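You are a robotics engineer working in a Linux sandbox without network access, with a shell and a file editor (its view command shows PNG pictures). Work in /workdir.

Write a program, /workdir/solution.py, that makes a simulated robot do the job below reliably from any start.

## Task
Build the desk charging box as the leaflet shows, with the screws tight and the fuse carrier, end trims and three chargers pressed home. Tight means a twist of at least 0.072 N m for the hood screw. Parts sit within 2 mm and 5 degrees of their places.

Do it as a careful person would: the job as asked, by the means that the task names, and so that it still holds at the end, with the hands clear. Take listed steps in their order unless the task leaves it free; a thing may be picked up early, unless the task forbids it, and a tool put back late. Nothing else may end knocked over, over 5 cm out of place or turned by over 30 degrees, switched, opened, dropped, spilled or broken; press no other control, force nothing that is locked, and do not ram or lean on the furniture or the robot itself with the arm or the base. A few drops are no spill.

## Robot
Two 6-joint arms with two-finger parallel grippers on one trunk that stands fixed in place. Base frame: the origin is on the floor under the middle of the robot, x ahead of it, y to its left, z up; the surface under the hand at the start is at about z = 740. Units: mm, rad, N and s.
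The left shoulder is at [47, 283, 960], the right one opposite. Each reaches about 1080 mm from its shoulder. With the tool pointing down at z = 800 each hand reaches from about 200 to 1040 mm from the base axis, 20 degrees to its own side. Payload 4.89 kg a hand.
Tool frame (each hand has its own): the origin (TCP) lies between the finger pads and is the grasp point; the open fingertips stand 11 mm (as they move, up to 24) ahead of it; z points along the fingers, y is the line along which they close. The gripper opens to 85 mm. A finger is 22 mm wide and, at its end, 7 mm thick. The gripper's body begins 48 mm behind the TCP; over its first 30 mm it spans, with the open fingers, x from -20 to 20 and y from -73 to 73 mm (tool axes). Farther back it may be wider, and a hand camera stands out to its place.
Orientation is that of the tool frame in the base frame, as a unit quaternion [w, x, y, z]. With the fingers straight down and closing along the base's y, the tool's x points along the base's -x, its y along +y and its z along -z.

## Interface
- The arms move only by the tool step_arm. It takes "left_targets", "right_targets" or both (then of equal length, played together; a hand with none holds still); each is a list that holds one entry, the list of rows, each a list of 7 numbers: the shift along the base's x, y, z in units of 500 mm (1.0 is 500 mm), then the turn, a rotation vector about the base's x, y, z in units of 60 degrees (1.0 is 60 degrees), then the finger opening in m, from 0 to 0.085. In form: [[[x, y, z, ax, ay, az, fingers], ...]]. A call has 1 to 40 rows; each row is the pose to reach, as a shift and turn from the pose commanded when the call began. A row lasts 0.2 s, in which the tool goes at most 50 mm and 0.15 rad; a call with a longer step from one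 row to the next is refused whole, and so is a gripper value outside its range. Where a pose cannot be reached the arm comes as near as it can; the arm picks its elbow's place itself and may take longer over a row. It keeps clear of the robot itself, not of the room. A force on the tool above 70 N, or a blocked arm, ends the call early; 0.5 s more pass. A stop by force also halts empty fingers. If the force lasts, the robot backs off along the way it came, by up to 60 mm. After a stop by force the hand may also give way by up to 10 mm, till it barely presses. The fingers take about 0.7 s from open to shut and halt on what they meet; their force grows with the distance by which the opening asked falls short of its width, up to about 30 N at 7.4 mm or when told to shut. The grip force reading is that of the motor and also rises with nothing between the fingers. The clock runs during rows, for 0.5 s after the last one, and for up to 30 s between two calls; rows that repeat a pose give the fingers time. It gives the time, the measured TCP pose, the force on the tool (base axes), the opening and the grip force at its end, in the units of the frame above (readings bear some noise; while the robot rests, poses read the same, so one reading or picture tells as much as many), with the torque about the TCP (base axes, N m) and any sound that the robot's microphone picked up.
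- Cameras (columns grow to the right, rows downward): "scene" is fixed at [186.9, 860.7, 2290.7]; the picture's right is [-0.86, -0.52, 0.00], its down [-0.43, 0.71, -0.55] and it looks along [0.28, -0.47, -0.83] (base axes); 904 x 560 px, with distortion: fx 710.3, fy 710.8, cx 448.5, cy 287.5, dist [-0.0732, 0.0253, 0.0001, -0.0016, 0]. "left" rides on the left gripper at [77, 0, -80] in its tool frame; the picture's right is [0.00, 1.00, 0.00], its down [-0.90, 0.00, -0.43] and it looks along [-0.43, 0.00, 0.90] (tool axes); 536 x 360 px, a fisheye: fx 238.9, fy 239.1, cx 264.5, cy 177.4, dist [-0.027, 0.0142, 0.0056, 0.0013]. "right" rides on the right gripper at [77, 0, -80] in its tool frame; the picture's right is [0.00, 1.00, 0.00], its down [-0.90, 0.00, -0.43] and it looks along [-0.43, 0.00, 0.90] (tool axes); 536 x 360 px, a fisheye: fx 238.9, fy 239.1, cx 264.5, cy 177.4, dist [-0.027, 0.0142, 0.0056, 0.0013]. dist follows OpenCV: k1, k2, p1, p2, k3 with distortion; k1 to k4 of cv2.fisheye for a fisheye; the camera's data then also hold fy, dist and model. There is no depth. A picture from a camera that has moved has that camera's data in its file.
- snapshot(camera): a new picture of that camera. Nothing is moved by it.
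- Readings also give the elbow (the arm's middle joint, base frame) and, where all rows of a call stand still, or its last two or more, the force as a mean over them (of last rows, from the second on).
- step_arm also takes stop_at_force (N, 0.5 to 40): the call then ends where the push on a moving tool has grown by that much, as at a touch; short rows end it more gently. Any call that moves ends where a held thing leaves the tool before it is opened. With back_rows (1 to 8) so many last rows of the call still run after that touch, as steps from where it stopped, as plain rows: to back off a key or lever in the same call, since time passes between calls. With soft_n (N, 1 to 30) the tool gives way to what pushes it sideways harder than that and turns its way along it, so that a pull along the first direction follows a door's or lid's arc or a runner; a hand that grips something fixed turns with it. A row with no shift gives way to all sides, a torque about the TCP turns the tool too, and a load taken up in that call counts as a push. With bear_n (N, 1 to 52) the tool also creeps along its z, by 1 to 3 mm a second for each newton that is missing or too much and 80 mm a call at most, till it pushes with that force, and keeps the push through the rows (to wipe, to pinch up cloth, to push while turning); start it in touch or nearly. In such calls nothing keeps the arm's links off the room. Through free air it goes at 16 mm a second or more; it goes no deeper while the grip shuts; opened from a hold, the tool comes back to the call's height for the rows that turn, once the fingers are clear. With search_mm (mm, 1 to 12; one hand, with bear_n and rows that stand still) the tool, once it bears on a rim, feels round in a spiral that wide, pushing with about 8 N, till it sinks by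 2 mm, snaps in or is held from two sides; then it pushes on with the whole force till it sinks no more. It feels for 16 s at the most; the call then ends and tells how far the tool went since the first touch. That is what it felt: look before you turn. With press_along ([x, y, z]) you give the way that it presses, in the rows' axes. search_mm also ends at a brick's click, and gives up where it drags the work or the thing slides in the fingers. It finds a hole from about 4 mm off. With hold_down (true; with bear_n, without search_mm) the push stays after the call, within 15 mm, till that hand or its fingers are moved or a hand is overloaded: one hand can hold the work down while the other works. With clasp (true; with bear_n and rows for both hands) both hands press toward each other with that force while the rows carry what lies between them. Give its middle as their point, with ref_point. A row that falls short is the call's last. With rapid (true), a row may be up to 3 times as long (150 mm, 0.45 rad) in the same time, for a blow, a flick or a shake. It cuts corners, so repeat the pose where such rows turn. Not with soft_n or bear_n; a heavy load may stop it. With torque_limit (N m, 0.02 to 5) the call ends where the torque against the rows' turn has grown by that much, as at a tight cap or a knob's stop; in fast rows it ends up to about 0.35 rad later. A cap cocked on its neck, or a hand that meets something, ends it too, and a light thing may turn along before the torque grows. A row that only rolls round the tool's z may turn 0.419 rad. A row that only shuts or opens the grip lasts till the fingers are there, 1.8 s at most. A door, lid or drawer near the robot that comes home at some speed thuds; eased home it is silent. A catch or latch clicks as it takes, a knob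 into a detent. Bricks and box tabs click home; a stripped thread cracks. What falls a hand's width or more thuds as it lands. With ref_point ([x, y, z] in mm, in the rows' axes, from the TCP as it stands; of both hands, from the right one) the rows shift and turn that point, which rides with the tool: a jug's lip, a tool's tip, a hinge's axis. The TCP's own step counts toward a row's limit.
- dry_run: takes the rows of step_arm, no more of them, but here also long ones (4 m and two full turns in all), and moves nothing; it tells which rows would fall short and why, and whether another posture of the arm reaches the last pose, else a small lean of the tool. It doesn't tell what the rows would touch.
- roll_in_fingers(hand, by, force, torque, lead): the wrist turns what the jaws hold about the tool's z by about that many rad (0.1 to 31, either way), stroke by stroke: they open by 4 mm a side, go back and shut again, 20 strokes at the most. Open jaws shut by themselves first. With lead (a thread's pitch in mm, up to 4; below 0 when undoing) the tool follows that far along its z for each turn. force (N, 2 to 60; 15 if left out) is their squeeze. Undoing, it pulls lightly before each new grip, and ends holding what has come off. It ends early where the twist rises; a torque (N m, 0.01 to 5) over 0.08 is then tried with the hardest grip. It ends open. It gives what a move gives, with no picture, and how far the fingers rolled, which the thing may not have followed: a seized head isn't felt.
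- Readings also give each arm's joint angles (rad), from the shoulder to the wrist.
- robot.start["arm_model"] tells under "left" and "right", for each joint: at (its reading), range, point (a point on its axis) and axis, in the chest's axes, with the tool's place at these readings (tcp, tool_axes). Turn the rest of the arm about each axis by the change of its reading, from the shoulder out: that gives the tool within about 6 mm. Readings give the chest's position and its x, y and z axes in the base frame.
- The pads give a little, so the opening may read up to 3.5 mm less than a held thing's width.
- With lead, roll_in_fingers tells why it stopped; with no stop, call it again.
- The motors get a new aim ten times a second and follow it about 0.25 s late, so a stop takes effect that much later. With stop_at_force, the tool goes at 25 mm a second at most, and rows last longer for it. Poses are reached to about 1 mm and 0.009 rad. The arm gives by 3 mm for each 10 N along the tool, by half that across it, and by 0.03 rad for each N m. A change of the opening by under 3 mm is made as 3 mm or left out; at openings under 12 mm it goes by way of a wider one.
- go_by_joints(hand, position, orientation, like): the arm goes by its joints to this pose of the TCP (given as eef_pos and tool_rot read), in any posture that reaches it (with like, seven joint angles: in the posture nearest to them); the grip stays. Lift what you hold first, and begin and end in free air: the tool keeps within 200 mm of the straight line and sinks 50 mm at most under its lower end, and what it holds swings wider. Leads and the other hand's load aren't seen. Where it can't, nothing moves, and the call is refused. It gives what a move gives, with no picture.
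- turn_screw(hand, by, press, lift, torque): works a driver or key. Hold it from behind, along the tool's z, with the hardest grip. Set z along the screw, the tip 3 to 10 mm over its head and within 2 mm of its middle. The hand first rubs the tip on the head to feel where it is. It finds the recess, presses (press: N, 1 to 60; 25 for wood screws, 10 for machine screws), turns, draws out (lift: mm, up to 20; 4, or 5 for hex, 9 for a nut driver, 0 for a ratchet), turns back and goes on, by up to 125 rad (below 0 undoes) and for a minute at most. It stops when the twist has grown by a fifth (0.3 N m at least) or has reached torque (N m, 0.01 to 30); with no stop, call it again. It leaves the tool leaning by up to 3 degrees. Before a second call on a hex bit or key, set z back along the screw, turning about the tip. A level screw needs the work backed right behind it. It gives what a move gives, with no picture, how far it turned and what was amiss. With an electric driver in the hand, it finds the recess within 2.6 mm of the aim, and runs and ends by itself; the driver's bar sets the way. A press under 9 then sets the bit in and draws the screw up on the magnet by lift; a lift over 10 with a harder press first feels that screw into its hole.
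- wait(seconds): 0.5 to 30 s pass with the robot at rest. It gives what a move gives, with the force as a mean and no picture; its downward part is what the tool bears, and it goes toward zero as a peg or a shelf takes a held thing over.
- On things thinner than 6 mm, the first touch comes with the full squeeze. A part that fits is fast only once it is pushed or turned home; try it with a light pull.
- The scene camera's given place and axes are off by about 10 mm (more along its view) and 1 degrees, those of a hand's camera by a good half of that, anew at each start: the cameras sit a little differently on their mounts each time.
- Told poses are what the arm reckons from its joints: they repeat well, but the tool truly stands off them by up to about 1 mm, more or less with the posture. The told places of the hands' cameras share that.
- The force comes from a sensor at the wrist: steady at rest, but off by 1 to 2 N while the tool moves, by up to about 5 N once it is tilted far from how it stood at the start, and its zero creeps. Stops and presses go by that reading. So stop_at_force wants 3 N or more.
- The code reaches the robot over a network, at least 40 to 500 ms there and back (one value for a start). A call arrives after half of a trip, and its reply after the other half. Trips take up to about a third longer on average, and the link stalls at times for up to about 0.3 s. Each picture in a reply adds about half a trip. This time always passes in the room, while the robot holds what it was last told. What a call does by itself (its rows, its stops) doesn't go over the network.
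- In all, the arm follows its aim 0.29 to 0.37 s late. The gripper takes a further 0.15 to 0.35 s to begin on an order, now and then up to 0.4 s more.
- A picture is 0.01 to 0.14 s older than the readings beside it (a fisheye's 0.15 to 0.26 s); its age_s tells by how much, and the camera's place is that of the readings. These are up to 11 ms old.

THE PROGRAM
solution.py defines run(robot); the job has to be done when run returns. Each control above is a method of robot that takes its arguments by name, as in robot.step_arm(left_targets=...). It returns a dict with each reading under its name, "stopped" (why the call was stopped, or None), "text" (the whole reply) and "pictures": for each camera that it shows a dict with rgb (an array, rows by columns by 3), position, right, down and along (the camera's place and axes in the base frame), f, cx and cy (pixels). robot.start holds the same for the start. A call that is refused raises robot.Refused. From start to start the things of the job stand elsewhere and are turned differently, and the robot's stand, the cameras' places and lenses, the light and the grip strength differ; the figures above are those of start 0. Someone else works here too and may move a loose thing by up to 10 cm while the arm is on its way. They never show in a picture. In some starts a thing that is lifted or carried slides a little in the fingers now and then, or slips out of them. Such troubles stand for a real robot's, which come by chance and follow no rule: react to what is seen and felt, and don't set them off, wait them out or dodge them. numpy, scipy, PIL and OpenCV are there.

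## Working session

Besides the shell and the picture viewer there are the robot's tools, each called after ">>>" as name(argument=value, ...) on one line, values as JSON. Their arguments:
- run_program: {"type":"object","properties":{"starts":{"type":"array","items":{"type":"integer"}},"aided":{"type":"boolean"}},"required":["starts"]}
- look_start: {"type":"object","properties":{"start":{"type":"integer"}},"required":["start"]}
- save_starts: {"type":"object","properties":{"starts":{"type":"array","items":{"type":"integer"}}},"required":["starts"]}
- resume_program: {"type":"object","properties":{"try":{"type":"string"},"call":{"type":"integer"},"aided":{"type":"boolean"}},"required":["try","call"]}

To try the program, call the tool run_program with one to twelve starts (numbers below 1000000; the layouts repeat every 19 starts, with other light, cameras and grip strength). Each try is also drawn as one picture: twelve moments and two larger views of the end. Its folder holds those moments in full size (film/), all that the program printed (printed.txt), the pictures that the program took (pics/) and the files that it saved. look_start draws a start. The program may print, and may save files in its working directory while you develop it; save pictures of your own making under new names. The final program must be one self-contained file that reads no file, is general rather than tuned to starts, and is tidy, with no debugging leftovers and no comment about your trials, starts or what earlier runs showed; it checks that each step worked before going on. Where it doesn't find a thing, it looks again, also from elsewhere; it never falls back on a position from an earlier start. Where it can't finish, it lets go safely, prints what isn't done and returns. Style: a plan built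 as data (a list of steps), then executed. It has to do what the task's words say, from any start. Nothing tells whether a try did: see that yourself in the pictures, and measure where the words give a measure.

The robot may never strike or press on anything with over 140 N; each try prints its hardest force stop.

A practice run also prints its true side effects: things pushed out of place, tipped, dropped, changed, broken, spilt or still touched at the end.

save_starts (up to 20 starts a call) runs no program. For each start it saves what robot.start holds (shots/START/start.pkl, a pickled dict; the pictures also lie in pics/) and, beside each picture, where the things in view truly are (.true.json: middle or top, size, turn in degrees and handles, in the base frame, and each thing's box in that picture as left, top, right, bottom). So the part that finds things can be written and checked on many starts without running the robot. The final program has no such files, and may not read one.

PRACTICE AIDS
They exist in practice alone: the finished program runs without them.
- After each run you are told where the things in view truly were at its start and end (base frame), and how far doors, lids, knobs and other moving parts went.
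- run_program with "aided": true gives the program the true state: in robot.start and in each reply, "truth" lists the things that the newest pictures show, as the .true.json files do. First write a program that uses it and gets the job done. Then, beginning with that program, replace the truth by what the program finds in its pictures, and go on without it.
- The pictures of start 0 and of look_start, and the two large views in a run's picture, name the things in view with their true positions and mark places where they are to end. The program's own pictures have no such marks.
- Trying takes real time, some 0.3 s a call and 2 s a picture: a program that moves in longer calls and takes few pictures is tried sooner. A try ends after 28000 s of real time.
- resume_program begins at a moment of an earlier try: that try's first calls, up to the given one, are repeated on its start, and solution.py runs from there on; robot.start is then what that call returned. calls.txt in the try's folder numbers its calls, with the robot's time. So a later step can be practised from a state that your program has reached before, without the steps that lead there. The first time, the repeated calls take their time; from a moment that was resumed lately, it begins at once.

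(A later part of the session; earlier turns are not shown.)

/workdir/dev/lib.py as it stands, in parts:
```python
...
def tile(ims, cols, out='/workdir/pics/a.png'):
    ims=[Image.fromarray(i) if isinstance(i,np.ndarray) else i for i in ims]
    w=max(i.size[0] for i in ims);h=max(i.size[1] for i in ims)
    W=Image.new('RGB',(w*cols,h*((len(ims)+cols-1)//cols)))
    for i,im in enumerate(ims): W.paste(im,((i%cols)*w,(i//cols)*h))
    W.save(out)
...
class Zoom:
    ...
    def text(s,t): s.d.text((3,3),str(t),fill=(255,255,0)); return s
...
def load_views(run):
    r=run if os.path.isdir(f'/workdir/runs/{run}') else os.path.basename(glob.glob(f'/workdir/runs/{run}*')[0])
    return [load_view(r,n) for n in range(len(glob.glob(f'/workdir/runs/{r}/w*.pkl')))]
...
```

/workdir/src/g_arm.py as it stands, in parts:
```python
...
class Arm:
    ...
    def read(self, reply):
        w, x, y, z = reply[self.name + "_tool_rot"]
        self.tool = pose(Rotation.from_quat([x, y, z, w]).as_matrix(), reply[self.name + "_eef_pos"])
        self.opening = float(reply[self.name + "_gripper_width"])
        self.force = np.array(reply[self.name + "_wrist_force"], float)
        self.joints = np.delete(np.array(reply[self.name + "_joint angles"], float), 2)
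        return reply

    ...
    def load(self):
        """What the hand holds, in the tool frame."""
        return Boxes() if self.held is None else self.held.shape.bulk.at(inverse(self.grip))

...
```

```bash
cd /workdir; cat src/k_hands.py dev/hooks.py dev/e1base.py dev/e2.py dev/build.sh dev/lg.sh; cat dev/lib.py
```

```text
# ---------------------------------------------------------------- taking, handing over and setting down

IN_FINGERS = (1.5, 0.2, 1.5, 0.01, 0.03, 0.01)
ON_TABLE = (5, 5, 0.8, 0.004, 0.004, 0.1)


@dataclass(eq=False)
class Pick:
    arm: Arm
    grasp: Grasp
    play: float
    cost: float
    lean: float = 0.0

    def tool(self, place):
        tip = shift(z=finger_reach(self.grasp.width) - 8)
        return place @ self.grasp.tool @ tip @ turn(X, self.lean) @ inverse(tip)


def awkwardness(arm, tool):
    joints = arm.solve(tool)
    return (180 - tilt(tool)) / 90 + 0.05 * abs(joints[5]) + 0.3 * (abs(joints[5]) > 2.7) + max(0.0, 0.4 - joints[2])


class Hands(Cell):
    """Picks things up, passes them from hand to hand and sets them down."""

    def pick_with(self, arm, thing, grasp, obstacles, lean=0.0):
        """The way to take the thing with this grasp, or None."""
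        pick = Pick(arm, grasp, 0.0, 0.0, lean)
        tool = pick.tool(thing.place)
        if tilt(tool) < 105 or not all(self.posture_fits(arm, way, obstacles) for way in (tool, back(tool, 35))):
            return None
        for play in (7.0, 4.5, 3.0):
            room = swept_hand(grasp.width, play).at(tool).clearance(obstacles, 5)
            if room > 1.5:
                pick.play = play + abs(lean) / 4
                pick.cost = grasp.cost + awkwardness(arm, tool) + (7 - play) / 12 + (5 - room) / 12 + abs(lean) / 10
                return pick
        return None

    def release_play(self, arm, grasp, target, obstacles):
        """How far the fingers may open with the thing at its target; None if the hand does not fit there."""
        tool = target @ grasp.tool
        ways = tool, moved(tool, 45 * Z), back(tool, 35)
        if tilt(tool) < 105 or not all(self.posture_fits(arm, way, obstacles) for way in ways):
            return None
        for play in (4.0, 2.5):
            if swept_hand(grasp.width, play).at(tool).clearance(obstacles, 5) > 1.2:
                return play
        return None

    def picks(self, thing, arms, grasps, lean=0.0):
        obstacles = self.obstacles(thing)
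        found = (self.pick_with(arm, thing, grasp, obstacles, lean) for arm in arms for grasp in grasps)
        return sorted((pick for pick in found if pick), key=lambda pick: pick.cost)

    def holds_for(self, thing, target, slant):
        """Hands and grasps that can set the thing at its target, the best first."""
        obstacles, found = self.obstacles(thing), []
        for arm, grasp in itertools.product(self.arms, grasps_of(thing.kind)):
            play = self.release_play(arm, grasp, target, obstacles) if grasp.slant < slant else None
            if play:
                cost = grasp.cost + awkwardness(arm, target @ grasp.tool) + (4 - play) / 10
                found.append(Pick(arm, grasp, play, cost))
        return sorted(found, key=lambda hold: hold.cost)

    def close_on(self, thing, pick):
        arm, width = pick.arm, pick.grasp.width
        tool = pick.tool(thing.place)
        outside = max(0.0, finger_reach(width) - carry(inverse(tool) @ thing.place, thing.shape.bulk.corners())[..., 2].min())
        stopped = arm.slide(back(tool, min(outside + 6, gap(arm.tool, tool)[0])))
        stopped = stopped or arm.slide(tool, pace=5, stop_at_force=7)
        if stopped and gap(arm.tool, tool)[0] > 2.5:
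            arm.slide(back(tool, 45))
            raise Trouble(f"the fingers met something on their way to the {thing.kind}")
        if not stopped:
            arm.settle(tool, 0.5)
        arm.fingers(0)
        if not max(width - 4.5, 0.8) < arm.opening < width + 2:
            arm.fingers(width + 2 * pick.play)
            arm.slide(back(tool, 45))
            raise Trouble(f"the fingers did not close on the {thing.kind}")
        arm.held, arm.grip, arm.width = thing, pick.grasp.tool, width

    def take(self, thing, pick):
        arm = pick.arm
        arm.asked = min(OPEN, pick.grasp.width + 2 * pick.play)
        tool, obstacles = pick.tool(thing.place), self.obstacles(thing)
        self.go(arm, next(back(tool, d) for d in (65, 50, 35) if d == 35 or self.posture_fits(arm, back(tool, d), obstacles)))
        view, others = self.picture(arm), self.screens(thing)
        views = [view] + [old for old in thing.views if old.arm is arm]
        thing.place = refine(thing.shape, thing.place, views, others, (2, 2, 1.5, 0.03, 0.03, 0.05), reaches=(3, 2, 1.5))
        self.close_on(thing, pick)
        self.lift(arm, 35)

    def lift(self, arm, height):
        arm.slide(arm.forward(self.raised(arm, arm.tool, arm.tool[2, 3] + height)), pace=15)

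    def check_hold(self, arm, view=None):
        """Makes sure that the thing is still in the fingers, and finds how it sits there."""
        thing = arm.held
        if not max(arm.width - 4.5, 0.8) < arm.opening < arm.width + 2:
            arm.held = None
            raise Trouble(f"the {thing.kind} left the fingers")
        view = view or self.picture(arm)
        place = refine(thing.shape, view.tool @ inverse(arm.grip), [view], None, IN_FINGERS, view.tool)
        arm.grip = inverse(place) @ view.tool
        return support(thing.shape, place, [view])

    def let_go(self, arm, play):
        thing = arm.held
        thing.place, thing.views = arm.tool @ inverse(arm.grip), []
        arm.fingers(arm.width + 2 * play)
        arm.held = None
        self.back_out(arm, 40)

    def back_out(self, arm, distance):
        for way in (distance, 0.75 * distance, 0.5 * distance):
            if arm.solve(back(arm.tool, way)) is not None:
                return arm.slide(back(arm.tool, way), pace=20)
        return self.lift(arm, distance)

    # ---- from hand to hand

    def meeting(self, thing, giver, grip, width, taker):
        """A pose of the thing at which both hands can hold it, or None."""
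        held, wanted = grip, taker.grasp.tool
        giving = Boxes.union([hand_boxes(width), swept_hand(width, 4)]).at(held)
        if giving.clearance(swept_hand(taker.grasp.width, 5).at(wanted), 5) < 2:
            return None
        obstacles, trials = self.obstacles(thing), []
        for attitude, x in itertools.product(ATTITUDES, (480, 600)):
            place = pose(attitude, (x, 0, 1000)) @ shift(*-thing.shape.middle)
            tools = (giver, place @ held), (taker.arm, place @ wanted)
            if min(tilt(tool) for _, tool in tools) < 65:
                continue
            postures = [arm.solve(tool) for arm, tool in tools]
            if all(joints is not None for joints in postures):
                cost = sum(((180 - tilt(tool)) / 90) ** 2 + 0.3 * (joints[4] - np.pi / 2) ** 2 + 0.03 * joints[5] ** 2
                           for (_, tool), joints in zip(tools, postures))
                trials.append((cost, place, tools, postures))
        for _, place, tools, postures in sorted(trials, key=lambda trial: trial[0])[:60]:
            links = [arm.links(joints) for (arm, _), joints in zip(tools, postures)]
            hands = [hand_boxes(OPEN).at(tool) for _, tool in tools]
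            if (links[0].clearance(links[1], 60) > 45
                    and all(a.clearance(b, 30) > 20 for a, b in zip(links, hands[::-1]))
                    and Boxes.union([*hands, thing.shape.bulk.at(place)]).clearance(obstacles) > 25
                    and all(self.posture_fits(arm, back(tool, d), obstacles, 20) for arm, tool in tools for d in (0, 80))):
                return place
        return None

    def hand_over(self, giver, taker, place):
        thing, arm = giver.held, taker.arm
        self.go(giver, place @ giver.grip)
        self.check_hold(giver)
        thing.place = giver.tool @ inverse(giver.grip)
        arm.asked = min(OPEN, taker.grasp.width + 10)
        self.go(arm, back(thing.place @ taker.grasp.tool, 70), alone=False)
        view = self.picture(arm)
        view.screens = Boxes.union([gripper_boxes(a.opening).grown(0.7).at(a.tool) for a in self.arms])
        thing.place = refine(thing.shape, thing.place, [view], None, (2, 2, 2, 0.02, 0.02, 0.02))
        self.close_on(thing, Pick(arm, taker.grasp, 5.0, 0.0))
        giver.fingers(giver.width + 8)
        giver.held = None
        self.back_out(giver, 70)
        self.check_hold(arm)


ATTITUDES = Rotation.random(1500, random_state=0).as_matrix()


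# ======== dev hooks
import time as _time, pickle as _pickle, traceback as _tb, os as _os
np.set_printoptions(suppress=True, linewidth=200, precision=2)
_T0 = _time.time(); _N = [0, 0]; _LOG = open('log.txt', 'w'); _TRUTH = {}
def log(*a):
    print('[%d %.0fs]' % (_N[0], _time.time() - _T0), *a, file=_LOG, flush=True)
def desc(T): return '%s y%.1f t%.1f' % (T[:3, 3].round(1), heading(T), tilt(T))
def rel(A, B):
    r = inverse(A) @ B; return '%s %s' % (r[:3, 3].round(2), np.degrees(rotation_vector(r)).round(1))
class _Spy:
    def __init__(s, r): s._r = r; s.start = r.start; s.Refused = r.Refused
    def __getattr__(s, k):
        f = getattr(s._r, k)
        def g(**kw):
            o = f(**kw); _N[0] += 1; s.last = o
            if o.get('truth'): s.truth = o['truth']
            if k == 'snapshot': return o
            h = kw.get('hand') or ('left' if 'left_targets' in kw else 'right' if 'right_targets' in kw else None)
            opt = {a: b for a, b in kw.items() if not a.endswith('_targets')}
            n = len(kw[h + '_targets'][0]) if k == 'step_arm' else ''
            extra = [l for l in o['text'].split('\n') if l and not l.startswith(('left_', 'right_', 'chest', 'time', 'truth')) and 'joints allow' not in l]
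            hs = [h] if h else ['left', 'right']
            log('   ', k, n, opt or '', *['%s %s F%s w%s g%s' % (h[0], o[h + '_eef_pos'], o[h + '_wrist_force'], o[h + '_gripper_width'], o[h + '_grasp_force']) for h in hs if h + '_eef_pos' in o], 't', o.get('time'), ('STOP ' + str(o['stopped'])) if o['stopped'] else '', ' | '.join(extra)[:600])
            return o
        return g
_picture = Cell.picture
def _pic(self, arm):
    v = _picture(self, arm); v.n = _N[1]; _N[1] += 1
    p = dict(v.picture); p['rgb'] = None
    _pickle.dump(dict(pic=p, png=cv2.imencode('.png', v.picture['rgb'])[1], tool=v.tool, mount=arm.mount, white=arm.white, hand=arm.name, screens=vars(v.screens), opening=arm.opening,
        things=[(t.kind, t.place) for t in self.lying()], held=[(a.held.kind, a.tool @ inverse(a.grip)) for a in self.arms if a.held is not None], truth=getattr(self.robot, 'truth', None), call=_N[0]), open('w%03d.pkl' % v.n, 'wb'))
    log('    picture', v.n, arm.name)
    return v
Cell.picture = _pic
_STATE = None
def snap(c, **extra):
    idx = lambda t: None if t is None else c.things.index(t)
    d = dict(things=[{k: v for k, v in vars(t).items() if k != 'views'} for t in c.things], room=vars(c.room),
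        arms=[dict(mount=a.mount, white=a.white, asked=a.asked, held=idx(a.held), grip=a.grip, width=a.width) for a in c.arms],
        start={k: c.robot.start[k] for k in ('arm_model', 'chest position')}, extra=extra, call=_N[0],
        more={k: v for k, v in vars(c).items() if k not in ('robot', 'left', 'right', 'arms', 'things', 'room') and k in getattr(c, 'SAVED', ())})
    _pickle.dump(d, open('state_%04d.pkl' % _N[0], 'wb')); log('snap', _N[0], extra)
def restore(robot, cls):
    import base64
    d = _pickle.loads(base64.b64decode(_STATE)); robot.start = {**d['start'], **robot.start}; _N[0] = d['call']
    c = cls(robot); c.room = Boxes(**d['room']); c.things = [Thing(**t) for t in d['things']]; vars(c).update(d.get('more', {}))
    for a, s in zip(c.arms, d['arms']):
        vars(a).update(s); a.held = None if s['held'] is None else c.things[s['held']]
    c.extra = d['extra']
    return c

def known0(c):
    add = lambda k, T: c.things.append(Thing(k, T))
    add('foot', flat(672.4, 4.7, 740, -94.1)); add('hood', flat(933.4, -15, 752, -90))
    for k, x in (('green', 797), ('brown', 833), ('blue', 869)): add(k + ' bar', flat(x, -15, 762, -90))
    add('switch', flat(744.4, 365.2, 752, -91)); add('socket', flat(676.5, 358.9, 752, -128)); add('socket', flat(924.5, 361.5, 752, -175)); add('usb', flat(770, 297.7, 752, 105))
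    for k, p in (('socket', (918, 203, 768)), ('fuse block', (685, 438, 761)), ('fuse carrier', (797, 226, 756))): add(k, shift(*p) @ shift(*-SHAPES[k].middle))
    for y in (-302, -397): add('trim', flat(746, y, 752, 0))
    for y in (-294.5, -362.5, -430.5): add('charger', flat(826, y, 754, -90))
    add('driver', flat(933, -310, 740, -3)); add('stand', flat(932.5, -309, 740, 0)); add('rack', flat(688.9, -332.7, 752, -.4))
    c.room = Boxes.union([c.room, Boxes.spanning([(0, 2000, -800, -665, 700, 2000), (1200, 1300, -900, 900, 700, 2000)]),
        Boxes.spanning([(-137, 137, -102, 102, 0, 12)]).at(flat(798, 333.5, 740, 2.9)), Boxes.spanning([(780, 986, -210, 180, 740, 752), (664, 870, -467, -257, 740, 752)]),
        Boxes.spanning([(0, 10, -215, 215, 0, 330)]).at(shift(986, -15, 740) @ turn(Y, 15))])

def setup(robot):
    c = Hands(robot)
    for a in c.arms:
        p = robot.start['pictures'][a.name]; a.mount = find_mount([p])
    c.left.white = np.array([140., 142, 136]); c.right.white = np.array([157., 156, 148])
    return c

def examine(c, t, arm=None):
    t.views = c.look_round(t.centre, 2, arm=arm); o = c.screens(t); old = t.place
    if t.shape.radius < 50: sc, t.place = search(t.shape, t.centre, t.views, o)
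    else: t.place = refine(t.shape, t.place, t.views, o, ON_TABLE); sc = support(t.shape, t.place, t.views, o)
    log('examine', t.kind, '%.2f' % sc, desc(t.place))

def fetch(c, t, targets, slant=1):
    examine(c, t)
    best = []
    for target in targets:
        for h in c.holds_for(t, target, slant):
            for p in c.picks(t, [h.arm], [h.grasp]): best.append((p.cost + h.cost, p, h, target))
    if best:
        _, p, h, target = min(best, key=lambda b: b[0]); log('direct', p.arm.name, p.grasp.width, desc(p.grasp.tool), p.play, h.play)
        c.take(t, p); log('hold', c.check_hold(p.arm), rel(p.grasp.tool, p.arm.grip)); return h, target
    for p in c.picks(t, c.arms, grasps_of(t.kind))[:60]:
        for target in targets:
            for h in [h for h in c.holds_for(t, target, slant) if h.arm is not p.arm][:8]:
                m = c.meeting(t, p.arm, p.grasp.tool, p.grasp.width, h)
                if m is not None:
                    log('handover', p.arm.name, p.grasp.width, desc(p.grasp.tool), 'to', h.grasp.width, desc(h.grasp.tool), 'at', desc(m))
                    c.take(t, p); log('hold', c.check_hold(p.arm), rel(p.grasp.tool, p.arm.grip))
                    c.hand_over(p.arm, h, m); log('hold', c.check_hold(h.arm), rel(h.grasp.tool, h.arm.grip)); return h, target
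    raise Trouble('no way')

def fit(c, t, seat, engage, press=0, ref=None, slant=1):
    foot = c.one('foot'); seats = [seat @ w for w in t.shape.twins]; targets = [foot.place @ s for s in seats]
    h, target = fetch(c, t, targets, slant); seat = inverse(foot.place) @ target; arm = h.arm
    c.go(arm, moved(foot.place @ seat @ arm.grip, Z * (engage + 22)))
    for up in (engage + 3, None):
        v = c.picture(arm); g0 = arm.grip; sc = c.check_hold(arm, v)
        r = ref or foot; old = r.place
        oth = Boxes.union([c.screens(r), t.shape.boxes.at(v.tool @ inverse(arm.grip))])
        r.place = refine(r.shape, r.place, [v], oth, (5,5,.1,.0005,.0005,.1))
        log('hover: hold %.2f' % sc, rel(g0, arm.grip), 'ref %.2f' % support(r.shape, r.place, [v], oth), rel(old, r.place), desc(r.place))
        if ref: foot.place = r.place @ inverse(r.seat)
        for x in c.things:
            if x.seat is not None: x.place = foot.place @ x.seat
        goal = foot.place @ seat @ arm.grip
        arm.slide(moved(goal, Z * (engage + 3)), pace=10); arm.settle(moved(goal, Z * (engage + 3)))
    f0 = arm.rest()
    arm.slide(moved(goal, -Z * 4), pace=2, stop_at_force=5); log('first touch above seat', (arm.tool[:3, 3] - goal[:3, 3]).round(1), arm.rest() - f0)
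    for n in ((8, 16, 24, 32) if press else (8,)):
        arm.send([arm.tool] * 10, bear_n=n); log('bear', n, (arm.tool[:3, 3] - goal[:3, 3]).round(1), arm.force - f0)
    c.picture(arm)
    c.let_go(arm, h.play); t.seat = seat
    v = c.picture(arm); T = refine(t.shape, foot.place @ seat, [v], c.screens(t), (2, 2, 5, .03, .03, .03)); t.place = foot.place @ seat
    snap(c); log('FITTED', t.kind, rel(t.place, T), 'truth', [(x['centre'], x['yaw'], x['tilt']) for x in c.robot.truth if np.linalg.norm(np.array(x['centre']) - t.centre) < 15])


def tip_to(c, arm, P, up, yaw=None):
    T = arm.tool @ inverse(arm.grip)
    return flat(*(P + (up - 5.5) * Z), heading(T) if yaw is None else yaw) @ arm.grip

def run(robot):
    robot = _Spy(robot); c = restore(robot, Hands); arm = c.right; L = c.left
    try:
        P = np.array([689.3, -349.8, 767.7])
        for yaw in (11, 22, 33, 45, 56, 67, 78):
            arm.slide(tip_to(c, arm, P, 3, yaw), pace=4); arm.slide(tip_to(c, arm, P, -2, yaw), pace=1)
            arm.send([arm.tool] * 10, bear_n=6); log(yaw, arm.tool[:3, 3], arm.force); c.picture(L)
            log([(t.get('centre'), t.get('tilt'), t.get('yaw')) for t in robot.truth if 'screw' in t['name'] and abs(t['centre'][1] + 349) < 20])
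            arm.slide(tip_to(c, arm, P, 5, yaw), pace=1.5); c.picture(L)
            s = [(t.get('centre'), t.get('tilt'), t.get('yaw')) for t in robot.truth if 'screw' in t['name'] and abs(t['centre'][1] + 349) < 20]; log(s)
            if s and s[0][0][2] > 762: break
    except Exception:
        log(_tb.format_exc()); print(_tb.format_exc()[-600:])
    snap(c)
#!/bin/bash
# build.sh [extra dev files... | state.pkl]  -> solution.py
cd /workdir; cat src/*.py > solution.py
for f in "$@"; do
  if [[ $f == *.pkl ]]; then echo "_STATE = '$(base64 -w0 $f)'" >> solution.py; else cat $f >> solution.py; fi
done
python3 -c "import ast;ast.parse(open('/workdir/solution.py').read())" && wc -l solution.py
#!/bin/bash
f=$(ls -d /workdir/runs/$1* | head -1)/log.txt
grep -v "^\[[0-9]* [0-9]*s\]     \(step_arm\|picture\|wait\)" $f | cut -c1-${2:-200}
"""loads src/*.py into one namespace, plus offline helpers"""
import glob, pickle, os, json, time
for _f in sorted(glob.glob('/workdir/src/*.py')):
    exec(compile(open(_f).read(), _f, 'exec'))
from PIL import Image, ImageDraw
np.set_printoptions(suppress=True, linewidth=170, precision=2)
def tile(ims, cols, out='/workdir/pics/a.png'):
    ims=[Image.fromarray(i) if isinstance(i,np.ndarray) else i for i in ims]
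    w=max(i.size[0] for i in ims);h=max(i.size[1] for i in ims)
    W=Image.new('RGB',(w*cols,h*((len(ims)+cols-1)//cols)))
    for i,im in enumerate(ims): W.paste(im,((i%cols)*w,(i//cols)*h))
    W.save(out)
def q2R(q): return Rotation.from_quat([q[1], q[2], q[3], q[0]]).as_matrix()
def table_white(pics):
    px=np.concatenate([p['rgb'][20:200:3,90:440:3].reshape(-1,3) for p in pics]).astype(float)
    ch=px/px.sum(1,keepdims=True).clip(1); ok=(abs(ch-1/3).max(1)<0.06)&(px.mean(1)>70)
    return np.median(px[ok],0)
def old_views(run):
    V=[pickle.load(open(f,'rb')) for f in sorted(glob.glob(f'/workdir/runs/{run}/v*.pkl'))]
    out=[None]*len(V)
    for h in ('left','right'):
        ids=[i for i,v in enumerate(V) if v['cam']==h]
        if not ids: continue
        m=find_mount([V[i]['pic'] for i in ids[:4]]); w=table_white([V[i]['pic'] for i in ids])
        for i in ids:
            p=V[i]['pic']; R=Rotation.from_matrix(np.column_stack([p['right'],p['down'],p['along']])).as_matrix()@MOUNT[:3,:3].T
            T=pose(R,V[i]['p']); out[i]=View(p,T,m,w,gripper_boxes(85).grown(1).at(T)); out[i].truth=V[i]['truth']; out[i].hand=h
    return out
class Zoom:
    def __init__(s, view, P, half, size=420, gain=1, gamma=1, up=None):
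        w=unit(np.asarray(P,float)-view.eye); r=unit(np.cross(w,up if up is not None else (Z if abs(w[2])<.97 else X))); u=np.cross(r,w)
        s.view=view; s.P=np.asarray(P,float); s.r=r; s.u=u; s.w=w; s.k=size/2/half; s.size=size
        t=(np.arange(size)+.5-size/2)/s.k; G=s.P+t[None,:,None]*r-t[:,None,None]*u; uv=view.project(G).astype(np.float32)
        im=cv2.remap(view.image,uv[...,0],uv[...,1],cv2.INTER_CUBIC)
        s.im=Image.fromarray((255*np.clip(im*gain/255,0,1)**gamma).astype(np.uint8)); s.d=ImageDraw.Draw(s.im)
    def px(s,Q):
        d=np.asarray(Q,float)-s.view.eye; q=s.view.eye+d*((s.P-s.view.eye)@s.w/(d@s.w))[...,None]-s.P
        return np.stack([q@s.r,-q@s.u],-1)*s.k+s.size/2
    def shape(s,shape,T,others=None,col=(0,255,0)):
        for x,y in s.px(carry(T,Edges(shape,T,s.view,others).points)): s.d.rectangle([x-1,y-1,x,y],fill=col)
        return s
    def text(s,t): s.d.text((3,3),str(t),fill=(255,255,0)); return s
def ortho(view,T,xr,yr,k=8,gain=1,gamma=1,step=5,label=''):
    xs=np.arange(xr[0],xr[1],1/k)+.5/k; ys=np.arange(yr[1],yr[0],-1/k)-.5/k
    G=carry(T,np.stack(np.broadcast_arrays(xs[None],ys[:,None],0.),-1)); uv=view.project(G).astype(np.float32)
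    im=Image.fromarray((255*np.clip(cv2.remap(view.image,uv[...,0],uv[...,1],cv2.INTER_CUBIC)*gain/255,0,1)**gamma).astype(np.uint8)); d=ImageDraw.Draw(im,'RGBA')
    for x in np.arange(np.ceil(xr[0]/step)*step,xr[1],step): u=(x-xr[0])*k; d.line([(u,0),(u,len(ys))],fill=(255,255,0,45)); d.text((u+1,0),'%g'%x,fill=(255,255,0,255))
    for y in np.arange(np.ceil(yr[0]/step)*step,yr[1],step): v=(yr[1]-y)*k; d.line([(0,v),(len(xs),v)],fill=(255,255,0,45)); d.text((0,v+1),'%g'%y,fill=(255,255,0,255))
    d.text((30,12),label,fill=(0,255,255,255)); return im
def desc(T): return 'p %s yaw %.1f tilt %.1f'%(T[:3,3].round(1),heading(T),tilt(T))
def load_view(run,n):
    d=pickle.load(open(glob.glob(f'/workdir/runs/{run}*')[0]+f'/w{n:03d}.pkl' if not os.path.isdir(f'/workdir/runs/{run}') else f'/workdir/runs/{run}/w{n:03d}.pkl','rb')); p=d['pic']; p['rgb']=cv2.imdecode(d['png'],1)
    v=View(p,d['tool'],d['mount'],d['white'],Boxes(**d['screens'])); v.d=d; v.n=n; v.picture=p; return v
def load_views(run):
    r=run if os.path.isdir(f'/workdir/runs/{run}') else os.path.basename(glob.glob(f'/workdir/runs/{run}*')[0])
    return [load_view(r,n) for n in range(len(glob.glob(f'/workdir/runs/{r}/w*.pkl')))]
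def offline(state, cls=None, start=None):
    d=pickle.load(open(state,'rb')); s=int(state.split('_start')[1].split('/')[0]) if start is None else start
    class R: start=pickle.load(open(f'/workdir/shots/{s%19}/start.pkl','rb'))
    c=(cls or Hands)(R); c.room=Boxes(**d['room']); c.things=[Thing(**t) for t in d['things']]; vars(c).update(d.get('more', {}))
    for a,st in zip(c.arms,d['arms']):
        vars(a).update(st); a.held=None if st['held'] is None else c.things[st['held']]
        a.tool=c.home(a); a.joints=a.solve(a.tool)
    return c
def draw_screw(z,T,col=(0,255,0)):
    n=z.size; yy,xx=np.mgrid[:n,:n]; m=np.zeros((n,n),np.uint8)
    for b,(x,y) in zip(BEADS,z.px(carry(T,BEADS[:,:3]))): m|=((xx-x)**2+(yy-y)**2<(b[3]*z.k)**2)
    for cnt in cv2.findContours(m,cv2.RETR_LIST,cv2.CHAIN_APPROX_NONE)[0]:
        for x,y in cnt[::3,0]: z.d.point((int(x),int(y)),fill=col)
    return z
```

```bash
cd /workdir; for r in 013 014 015 016; do echo == $r; grep -v "picture" runs/${r}_start0/log.txt | cut -c1-420 | head -40; done
```

```text
== 013
[501 63s] 0.8665053773120316 [-0.39  0.12 -0.01] [ 0.  -0.1  0.4]
[502 66s]     step_arm 10  r [689.6, -350.4, 991.8] F[-0.6, 0.3, -3.3] w42.0 g29.5 t 773.4  
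[503 68s]     step_arm 4  r [689.1, -349.7, 971.1] F[-0.4, -0.1, -1.8] w42.0 g29.6 t 775.0  
[504 69s]     step_arm 2  r [689.2, -349.8, 971.1] F[-0.7, -0.3, -1.8] w42.0 g29.7 t 776.1  
[505 70s]     step_arm 2  r [689.2, -349.8, 971.1] F[-0.5, -0.8, -2.4] w42.0 g29.9 t 777.2  
[506 71s] snap 506 {}
[507 176s]     turn_screw  {'hand': 'right', 'by': 1, 'press': 7, 'lift': 20} r [686.9, -351.0, 1005.0] F[-0.6, -0.2, -3.6] w42.0 g29.3 t 855.6 STOP nothing hangs on the bit turned: 0.0 | stopped: nothing hangs on the bit
[509 179s] 0.8591105641840582 [ 0.17 -0.05 -0.15] [-0.  -0.1  0. ]
[510 180s]     step_arm 4  r [686.7, -350.8, 1035.2] F[-0.3, -0.2, -3.1] w42.0 g29.9 t 857.3  
[511 185s]     step_arm 15  r [669.2, 164.5, 1019.9] F[-0.2, -0.6, -3.0] w42.0 g29.2 t 861.4  
[513 188s]     step_arm 4  r [670.0, 163.7, 1004.4] F[-0.3, -0.3, -2.2] w42.0 g29.3 t 863.0  
[514 189s]     step_arm 2  r [669.3, 163.3, 1003.5] F[-0.1, -0.4, -2.8] w42.0 g29.3 t 864.2  
[515 192s]     step_arm 2  r [669.3, 163.3, 1003.5] F[-0.1, -0.2, -3.0] w42.0 g29.4 t 865.3  
[516 193s] no watch
[516 193s] snap 516 {}
[517 332s]     turn_screw  {'hand': 'right', 'by': 125, 'press': 12, 'lift': 12} r [667.8, 165.6, 961.3] F[-0.6, -0.1, -5.2] w42.0 g29.3 t 950.3  turned: 0.0
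[519 335s] [('hood screw', [672.0, -174.0, 790.0], 37), ('hood screw', [640.0, -173.0, 790.0], 69), ('hood screw', [651.0, -459.0, 743.0], 78)]
[520 339s]     step_arm 4  r [668.7, 165.3, 982.5] F[0.9, -2.8, -15.5] w42.0 g29.3 t 952.0  
[521 352s]     step_arm 11  r [667.2, -173.0, 1026.0] F[0.5, 5.2, -10.4] w44.8 g29.0 t 955.0  heard: click
[522 354s]     step_arm 2  r [669.0, -175.2, 1020.9] F[0.0, 4.3, -9.8] w44.8 g28.7 t 956.2  
[523 357s]     step_arm 4  r [668.0, -175.8, 1000.3] F[1.4, 4.4, -10.0] w44.8 g29.2 t 957.7  
[524 359s]     step_arm 2  r [667.7, -175.3, 1000.1] F[0.2, 2.4, -10.8] w44.4 g29.3 t 958.9  
[525 361s]     step_arm 2  r [668.5, -173.6, 1000.7] F[0.3, 1.2, -10.9] w44.0 g28.9 t 960.0  
[525 362s] no watch
[525 362s] snap 525 {}
[526 499s]     turn_screw  {'hand': 'right', 'by': 1, 'press': 7, 'lift': 20} r [658.7, -165.1, 1029.9] F[-0.5, -0.8, -3.9] w42.0 g29.6 t 1067.9 STOP nothing hangs on the bit turned: 0.0 | stopped: nothing hangs on the bit
[528 502s] [('hood screw', [572.0, -490.0, 789.0], 48), ('hood screw', [545.0, -473.0, 790.0], 81), ('electric cross screwdriver', [657.0, -166.0, 981.0], 2)]
[528 502s] snap 528 {}
== 014
[506 9s] [ 0.67  0.79  1.68  3.25  1.43 -0.14]
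[507 14s]     step_arm 20  l [617.0, -129.9, 885.5] F[-0.1, 0.8, -1.7] w85.3 g0.1 t 782.1  
[508 15s]     step_arm 3  l [575.4, -194.9, 849.4] F[-0.1, 1.4, -1.5] w85.3 g0.1 t 783.5  
[510 153s]     turn_screw  {'hand': 'right', 'by': 12, 'press': 8, 'lift': 20} r [688.4, -349.0, 964.6] F[-0.7, 0.4, -3.0] w42.0 g29.7 t 877.7 STOP the bit has found no recess turned: 0.0 | stopped: the bit has found no recess
[512 156s] [ 688.4 -349.   964.6] y155.6 t178.8
[512 156s] snap 512 {}
[512 156s] [('hood screw', [672.0, -175.0, 790.0], 37, -94.0), ('hood screw', [640.0, -174.0, 790.0], 69, -96.0), ('hood screw', [651.0, -459.0, 743.0], 78, 125.0)]
[512 156s] snap 512 {}
== 015
[506 1s] [ 0.7   1.16  1.35  3.64  1.42 -0.07]
[507 6s]     step_arm 20  l [750.1, -89.4, 916.3] F[-0.1, 1.2, -1.8] w85.3 g0.0 t 782.1  
[508 8s]     step_arm 7  l [625.3, -274.7, 800.7] F[0.0, 1.7, -2.2] w85.3 g0.0 t 784.3  
[510 10s]     wait  {'seconds': 0.5} l [625.4, -274.7, 800.5] F[-0.4, 1.8, -2.4] w85.3 g0.1 r [689.1, -349.7, 971.3] F[-0.1, -0.5, -2.6] w42.0 g29.3 t 785.4  
[510 10s] [-0.1 -0.5 -2.6]
[510 10s] snap 510 {}
[511 11s]     step_arm 4  r [689.3, -349.8, 968.5] F[-0.1, -0.6, -2.5] w42.0 g29.2 t 787.0  
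[512 12s]     wait  {'seconds': 0.5} l [625.4, -274.7, 800.6] F[-0.4, 2.0, -2.1] w85.3 g0.1 r [689.2, -349.8, 968.6] F[-0.1, -0.5, -2.6] w42.0 g29.8 t 788.0  
[512 12s] 3 [ 689.3 -349.8  968.5] [-0.1 -0.5 -2.6]
[514 15s]     step_arm 4  r [689.5, -350.0, 966.5] F[-0.3, -0.6, -2.7] w42.0 g30.0 t 789.7  
[515 16s]     wait  {'seconds': 0.5} l [625.4, -274.7, 800.6] F[-0.2, 1.9, -2.5] w85.3 g0.0 r [689.5, -350.0, 966.6] F[-0.1, -0.4, -2.6] w42.0 g29.7 t 790.7  
[515 16s] 5 [ 689.5 -350.   966.5] [-0.1 -0.4 -2.6]
[517 19s]     step_arm 4  r [688.7, -350.6, 964.3] F[-0.3, -0.2, -2.7] w42.0 g29.3 t 792.4  
[518 20s]     wait  {'seconds': 0.5} l [625.4, -274.7, 800.6] F[-0.3, 2.0, -2.3] w85.3 g0.2 r [688.7, -350.6, 964.3] F[-0.3, -0.2, -2.6] w42.0 g29.4 t 793.4  
[518 20s] 7 [ 688.7 -350.6  964.3] [-0.3 -0.2 -2.6]
[520 24s]     step_arm 3  r [688.9, -348.8, 964.0] F[-0.4, -0.2, -0.6] w42.0 g30.0 t 794.9  
[521 26s]     wait  {'seconds': 0.5} l [625.3, -274.7, 800.6] F[-0.4, 2.2, -2.4] w85.3 g0.0 r [688.8, -348.8, 964.0] F[-0.5, -0.4, -0.6] w42.0 g29.5 t 795.9  
[521 26s] 8 [ 688.9 -348.8  964. ] [-0.5 -0.4 -0.6]
[523 29s]     step_arm 3  r [689.4, -349.9, 963.6] F[-0.3, 0.0, 2.9] w42.0 g29.5 t 797.4  
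[524 31s]     wait  {'seconds': 0.5} l [625.3, -274.7, 800.7] F[-0.3, 1.8, -2.1] w85.3 g0.1 r [689.4, -349.9, 963.5] F[-0.3, -0.1, 2.6] w42.0 g30.0 t 798.4  
[524 31s] 9 [ 689.4 -349.9  963.6] [-0.3 -0.1  2.6]
[526 35s]     step_arm 4  r [689.3, -349.6, 963.6] F[-0.8, -0.1, 7.7] w42.0 g29.3 t 800.0  
[527 37s]     wait  {'seconds': 0.5} l [625.2, -274.7, 800.8] F[-0.2, 2.0, -2.4] w85.3 g0.2 r [689.3, -349.6, 963.5] F[-1.6, 0.0, 7.9] w42.0 g29.3 t 801.1  
[527 37s] 10 [ 689.3 -349.6  963.6] [-1.6  0.   7.9]
[529 44s]     step_arm 9  r [689.1, -350.2, 971.3] F[-0.5, -0.4, -2.9] w42.0 g29.7 t 803.7  
[531 47s]     step_arm 6  r [689.2, -350.4, 986.0] F[-0.8, -0.2, -2.6] w42.0 g30.4 t 805.8  
[533 49s] snap 533 {}
[533 49s] [('hood screw', [672.0, -175.0, 790.0], 37, -94.0), ('hood screw', [640.0, -174.0, 790.0], 69, -96.0), ('hood screw', [690.0, -349.0, 760.0], 0, -169.0), ('hood screw', [651.0, -459.0, 743.0], 78, 125.0)]
[533 49s] snap 533 {}
== 016
[534 45s]     step_arm 6  r [689.5, -349.8, 969.2] F[-0.4, 0.0, -2.7] w42.0 g29.6 t 807.9  
[535 47s]     step_arm 6  r [689.7, -350.1, 964.6] F[-0.1, -0.1, -1.0] w42.0 g29.6 t 809.9  
[536 51s]     step_arm 10 {'bear_n': 6} r [689.4, -349.8, 963.8] F[0.0, -0.1, 1.1] w42.0 g29.3 t 812.6  
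[536 51s] 11 [ 689.4 -349.8  963.8] [ 0.  -0.1  1.1]
[537 52s] [([689.0, -350.0, 760.0], 4, -166.0)]
[538 55s]     step_arm 7  r [689.5, -350.2, 970.1] F[-0.5, -0.1, -3.6] w42.0 g29.3 t 814.9  
[539 55s] [([689.0, -349.0, 760.0], 0, -165.0)]
[540 57s]     step_arm 3  r [689.6, -350.5, 969.1] F[-0.3, 0.1, -2.3] w42.0 g29.3 t 816.3  
[541 59s]     step_arm 6  r [689.6, -350.7, 964.8] F[0.0, 0.4, -2.6] w42.0 g29.7 t 818.2  
[542 65s]     step_arm 10 {'bear_n': 6} r [689.7, -349.8, 964.6] F[-0.3, -0.1, 4.0] w42.0 g29.2 t 821.0  
[542 65s] 22 [ 689.7 -349.8  964.6] [-0.3 -0.1  4. ]
[543 66s] [([690.0, -349.0, 760.0], 3, -162.0)]
[544 69s]     step_arm 6  r [688.9, -350.1, 969.2] F[0.0, 0.0, -3.3] w42.0 g29.5 t 823.0  
[545 70s] [([689.0, -349.0, 760.0], 0, -156.0)]
[546 72s]     step_arm 3  r [690.3, -350.8, 969.0] F[-1.0, 0.3, -2.9] w42.0 g29.9 t 824.5  
[547 74s]     step_arm 6  r [689.8, -349.7, 965.1] F[-0.5, -0.5, -2.5] w42.0 g29.7 t 826.4  
[548 77s]     step_arm 10 {'bear_n': 6} r [689.7, -349.6, 964.3] F[-0.3, -0.7, 3.1] w42.0 g29.6 t 829.2  
[548 77s] 33 [ 689.7 -349.6  964.3] [-0.3 -0.7  3.1]
[549 78s] [([689.0, -350.0, 760.0], 3, -155.0)]
[550 81s]     step_arm 6  r [689.3, -349.6, 969.6] F[-0.1, -0.5, -3.2] w42.0 g29.5 t 831.2  
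[551 81s] [([689.0, -350.0, 760.0], 0, -167.0)]
[552 82s]     step_arm 3  r [689.8, -350.2, 969.6] F[-0.9, -0.7, -2.8] w42.0 g29.8 t 832.6  
[553 84s]     step_arm 7  r [690.0, -350.4, 964.5] F[-0.2, -0.6, -1.6] w42.0 g30.0 t 834.8  
[554 88s]     step_arm 10 {'bear_n': 6} r [689.6, -350.3, 963.7] F[-0.2, 0.2, 2.8] w42.0 g29.8 t 837.6  
[554 88s] 45 [ 689.6 -350.3  963.7] [-0.2  0.2  2.8]
[555 89s] [([689.0, -351.0, 760.0], 3, -161.0)]
[556 91s]     step_arm 7  r [689.4, -350.4, 969.4] F[-0.7, -1.0, -3.1] w42.0 g29.1 t 839.8  
[557 91s] [([689.0, -350.0, 760.0], 0, -159.0)]
[558 92s]     step_arm 3  r [690.0, -349.6, 969.2] F[-0.7, -0.2, -2.5] w42.0 g29.3 t 841.2  
[559 94s]     step_arm 6  r [689.3, -350.2, 964.9] F[-0.2, 0.1, -1.3] w42.0 g29.3 t 843.2  
[560 98s]     step_arm 10 {'bear_n': 6} r [689.3, -350.3, 963.5] F[-1.9, 0.4, 5.3] w42.0 g30.3 t 845.9  
[560 98s] 56 [ 689.3 -350.3  963.5] [-1.9  0.4  5.3]
[561 99s] [([689.0, -350.0, 760.0], 1, -150.0)]
[562 101s]     step_arm 7  r [690.0, -349.9, 970.0] F[-0.9, -0.2, -3.3] w42.0 g29.4 t 848.2  
[563 102s] [([689.0, -350.0, 760.0], 0, -150.0)]
[564 105s]     step_arm 3  r [689.9, -349.1, 969.4] F[0.1, -0.4, -2.9] w42.0 g29.8 t 849.6  
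[565 108s]     step_arm 7  r [689.3, -349.9, 964.6] F[0.1, -0.5, -1.5] w42.0 g29.7 t 851.8  
[566 112s]     step_arm 10 {'bear_n': 6} r [689.4, -349.9, 964.3] F[0.1, -0.4, 2.9] w42.0 g29.7 t 854.5  
[566 112s] 67 [ 689.4 -349.9  964.3] [ 0.1 -0.4  2.9]
[567 113s] [([689.0, -350.0, 760.0], 3, -150.0)]
```

```bash
cd /workdir; python3 -c "
import json
d=json.load(open('shots/0/pics/000_scene.true.json')) if False else None
import glob
f=sorted(glob.glob('shots/0/**/*.true.json',recursive=True));print(f)
d=json.load(open(f[-1]))
for t in (d if isinstance(d,list) else d.get('things',d)): print({k:v for k,v in t.items() if k!='box'})
"; ls runs/016_start0 | head -30; cat runs/016_start0/printed.txt | head -30
```

```text
['shots/0/pics/000_left.true.json', 'shots/0/pics/000_right.true.json', 'shots/0/pics/000_scene.true.json']
{'name': 'charging box foot', 'centre': [672.0, 4.0, 762.0], 'size': [392.0, 68.0, 44.0], 'yaw': -94.0, 'tilt': 0, 'foot_top_z': [740.0, 784.0]}
{'name': 'green busbar', 'centre': [797.0, -15.0, 767.0], 'size': [253.0, 5.0, 10.0], 'yaw': -90.0, 'tilt': 0, 'foot_top_z': [762.0, 772.0]}
{'name': 'brown busbar', 'centre': [833.0, -15.0, 771.0], 'size': [253.0, 5.0, 18.0], 'yaw': -90.0, 'tilt': 0, 'foot_top_z': [762.0, 780.0]}
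{'name': 'blue busbar', 'centre': [869.0, -15.0, 771.0], 'size': [253.0, 5.0, 18.0], 'yaw': -90.0, 'tilt': 0, 'foot_top_z': [762.0, 780.0]}
{'name': 'fuse block', 'centre': [685.0, 438.0, 761.0], 'size': [38.0, 45.0, 26.0], 'yaw': -110.0, 'tilt': 22, 'foot_top_z': [739.0, 783.0]}
{'name': 'switch module', 'centre': [744.0, 365.0, 774.0], 'size': [45.0, 45.0, 45.0], 'yaw': -91.0, 'tilt': 0, 'foot_top_z': [752.0, 797.0]}
{'name': 'socket module', 'centre': [676.0, 358.0, 772.0], 'size': [45.0, 45.0, 41.0], 'yaw': -128.0, 'tilt': 0, 'foot_top_z': [752.0, 793.0]}
{'name': 'socket module', 'centre': [924.0, 361.0, 772.0], 'size': [45.0, 45.0, 41.0], 'yaw': -175.0, 'tilt': 0, 'foot_top_z': [752.0, 793.0]}
{'name': 'socket module', 'centre': [918.0, 203.0, 768.0], 'size': [45.0, 45.0, 41.0], 'yaw': -79.0, 'tilt': 63, 'foot_top_z': [738.0, 797.0]}
{'name': 'usb module', 'centre': [769.0, 297.0, 772.0], 'size': [45.0, 45.0, 41.0], 'yaw': 105.0, 'tilt': 0, 'foot_top_z': [752.0, 793.0]}
{'name': 'window hood', 'centre': [933.0, -15.0, 775.0], 'size': [364.0, 58.0, 46.0], 'yaw': -90.0, 'tilt': 0, 'foot_top_z': [752.0, 798.0]}
{'name': 'fuse carrier', 'centre': [797.0, 226.0, 756.0], 'size': [12.0, 26.0, 29.0], 'yaw': -87.0, 'tilt': 56, 'foot_top_z': [739.0, 773.0]}
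{'name': 'hood screw', 'centre': [651.0, -459.0, 743.0], 'size': [9.0, 9.0, 16.0], 'yaw': 125.0, 'tilt': 78, 'foot_top_z': [736.0, 751.0]}
{'name': 'end trim', 'centre': [746.0, -302.0, 758.0], 'size': [22.0, 56.0, 12.0], 'yaw': 0.0, 'tilt': 0, 'foot_top_z': [752.0, 764.0]}
{'name': 'end trim', 'centre': [746.0, -397.0, 758.0], 'size': [22.0, 56.0, 12.0], 'yaw': 0.0, 'tilt': 0, 'foot_top_z': [752.0, 764.0]}
{'name': 'cube charger', 'centre': [826.0, -295.0, 778.0], 'size': [43.0, 44.0, 48.0], 'yaw': -90.0, 'tilt': 0, 'foot_top_z': [754.0, 802.0]}
calls.txt
film
film.png
log.txt
pics
printed.txt
solution.py
state_0575.pkl
w000.pkl
w001.pkl
w002.pkl
w003.pkl
w004.pkl
w005.pkl
w006.pkl
w007.pkl
w008.pkl
w009.pkl
w010.pkl
w011.pkl
w012.pkl
w013.pkl
```

```bash
cd /workdir; cat > /tmp/a.py <<'E'
exec(open('dev/lib.py').read())
V=load_views('015_start0'); print(len(V))
P=np.array([689.3,-349.8,769])
ims=[]
for v in V[:8]:
    print(v.n, v.d['hand'], v.d['call'], np.linalg.norm(v.eye-P))
    ims.append(Zoom(v,P,16,size=400,gain=1.4).text(v.d['call']).im)
tile(ims,4)
for s in (0,):
    for f in glob.glob(f'shots/{s}/pics/*.true.json'):
        for t in json.load(open(f)):
            if 'driver' in t['name'] or 'rack' in t['name'] or 'block' in t['name']: print(t)
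E
python3 /tmp/a.py
```

```text
10
0 left 509 201.31682519795459
1 left 513 201.32775542123738
2 left 516 201.32775290485327
3 left 519 201.32774477470917
4 left 522 201.32362998521398
5 left 525 201.3207908654799
6 left 528 201.31665998770993
7 left 530 201.32474121029702Traceback (most recent call last):
  File "/tmp/a.py", line 12, in <module>
    if 'driver' in t['name'] or 'rack' in t['name'] or 'block' in t['name']: print(t)
                   ~^^^^^^^^
TypeError: string indices must be integers, not 'str'
```

View /workdir/pics/a.png

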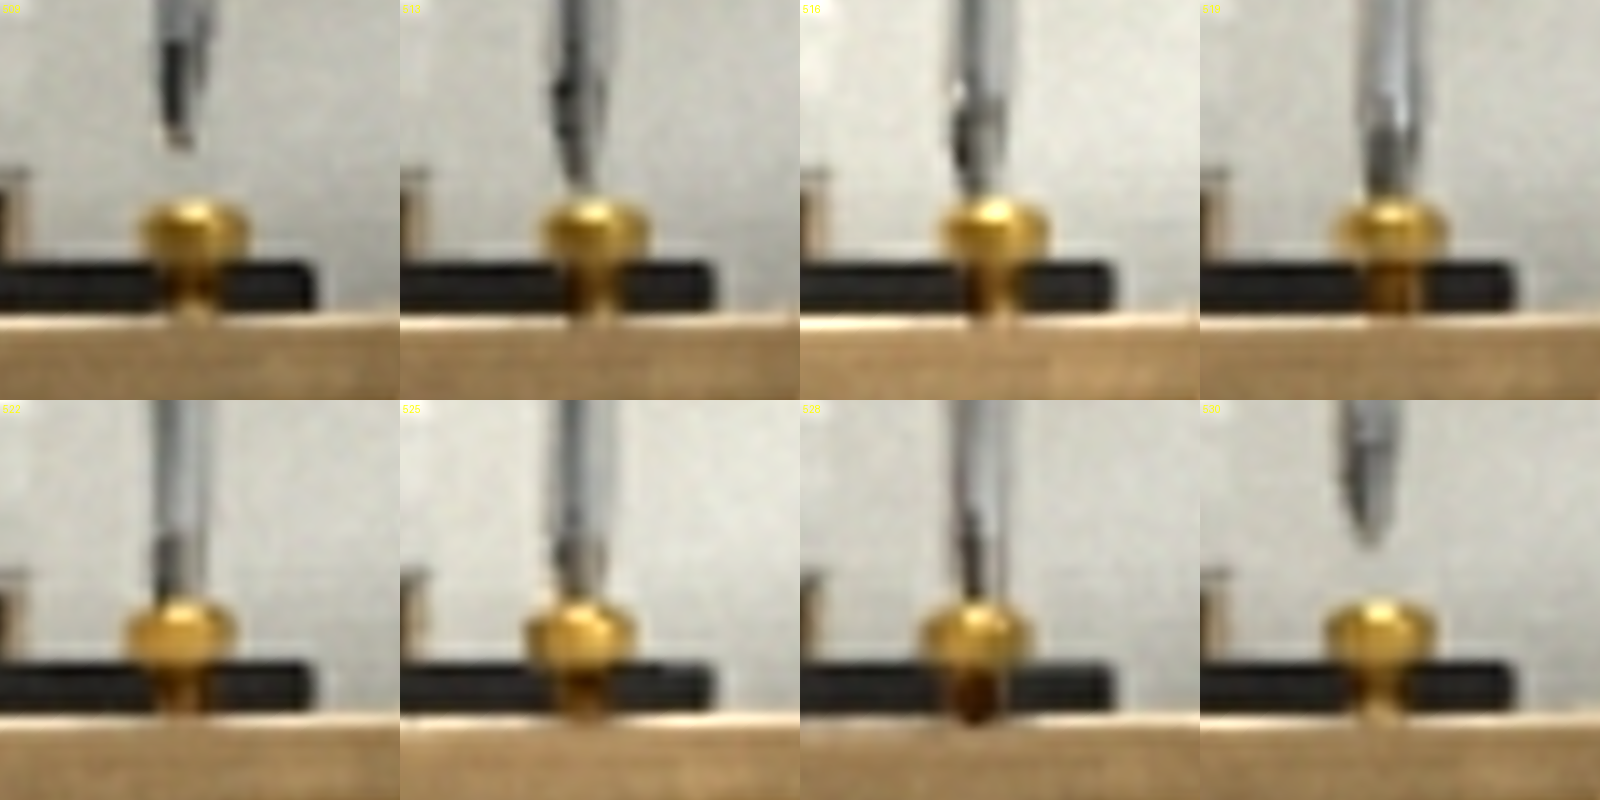

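```bash
cd /workdir; python3 -c "
import json,glob
seen=set()
for s in range(19):
  for f in glob.glob(f'shots/{s}/pics/*.true.json'):
    d=json.load(open(f))
    for t in d['things']:
        if t['name'] not in seen or (set(t)-{'name','centre','size','yaw','tilt','foot_top_z','box'}):
            if t['name'] not in seen: print(s,t)
            seen.add(t['name'])
print(d.keys(), {k:v for k,v in d.items() if k!='things'})
" | cut -c1-300 | tail -12; cat runs/013_start0/calls.txt | tail -30 | cut -c1-200
```

```text
0 {'name': 'brown busbar', 'centre': [833.0, -15.0, 771.0], 'size': [253.0, 5.0, 18.0], 'yaw': -90.0, 'tilt': 0, 'foot_top_z': [762.0, 780.0], 'box': [384, 269, 402, 295]}
0 {'name': 'blue busbar', 'centre': [869.0, -15.0, 771.0], 'size': [253.0, 5.0, 18.0], 'yaw': -90.0, 'tilt': 0, 'foot_top_z': [762.0, 780.0], 'box': [373, 241, 408, 288]}
0 {'name': 'fuse block', 'centre': [685.0, 438.0, 761.0], 'size': [38.0, 45.0, 26.0], 'yaw': -110.0, 'tilt': 22, 'foot_top_z': [739.0, 783.0], 'box': [345, 413, 371, 440]}
0 {'name': 'switch module', 'centre': [744.0, 365.0, 774.0], 'size': [45.0, 45.0, 45.0], 'yaw': -91.0, 'tilt': 0, 'foot_top_z': [752.0, 797.0], 'box': [341, 373, 369, 402]}
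0 {'name': 'socket module', 'centre': [676.0, 358.0, 772.0], 'size': [45.0, 45.0, 41.0], 'yaw': -128.0, 'tilt': 0, 'foot_top_z': [752.0, 793.0], 'box': [369, 385, 393, 413]}
0 {'name': 'usb module', 'centre': [769.0, 297.0, 772.0], 'size': [45.0, 45.0, 41.0], 'yaw': 105.0, 'tilt': 0, 'foot_top_z': [752.0, 793.0], 'box': [351, 347, 376, 373]}
0 {'name': 'window hood', 'centre': [933.0, -15.0, 775.0], 'size': [364.0, 58.0, 46.0], 'yaw': -90.0, 'tilt': 0, 'foot_top_z': [752.0, 798.0], 'box': [330, 189, 422, 300]}
0 {'name': 'fuse carrier', 'centre': [797.0, 226.0, 756.0], 'size': [12.0, 26.0, 29.0], 'yaw': -87.0, 'tilt': 56, 'foot_top_z': [739.0, 773.0], 'box': [365, 331, 378, 341]}
0 {'name': 'hood screw', 'centre': [651.0, -459.0, 743.0], 'size': [9.0, 9.0, 16.0], 'yaw': 125.0, 'tilt': 78, 'foot_top_z': [736.0, 751.0]}
0 {'name': 'end trim', 'centre': [746.0, -302.0, 758.0], 'size': [22.0, 56.0, 12.0], 'yaw': 0.0, 'tilt': 0, 'foot_top_z': [752.0, 764.0], 'box': [486, 194, 503, 213]}
0 {'name': 'cube charger', 'centre': [826.0, -295.0, 778.0], 'size': [43.0, 44.0, 48.0], 'yaw': -90.0, 'tilt': 0, 'foot_top_z': [754.0, 802.0], 'box': [459, 176, 479, 196]}
dict_keys(['time_s', 'things']) {'time_s': 0.0}
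499 769.4 s step_arm
500 770.5 s step_arm
501 770.6 s snapshot
502 773.4 s step_arm
503 775.0 s step_arm
504 776.1 s step_arm
505 777.2 s step_arm
506 777.3 s snapshot
507 855.6 s turn_screw
508 855.6 s snapshot
509 855.7 s snapshot
510 857.3 s step_arm
511 861.4 s step_arm
512 861.4 s snapshot
513 863.0 s step_arm
514 864.2 s step_arm
515 865.3 s step_arm
516 865.4 s snapshot
517 950.3 s turn_screw
518 950.4 s snapshot
519 950.4 s snapshot
520 952.0 s step_arm
521 955.0 s step_arm
522 956.2 s step_arm
523 957.7 s step_arm
524 958.9 s step_arm
525 960.0 s step_arm
526 1067.9 s turn_screw
527 1068.0 s snapshot
528 1068.1 s snapshot
```

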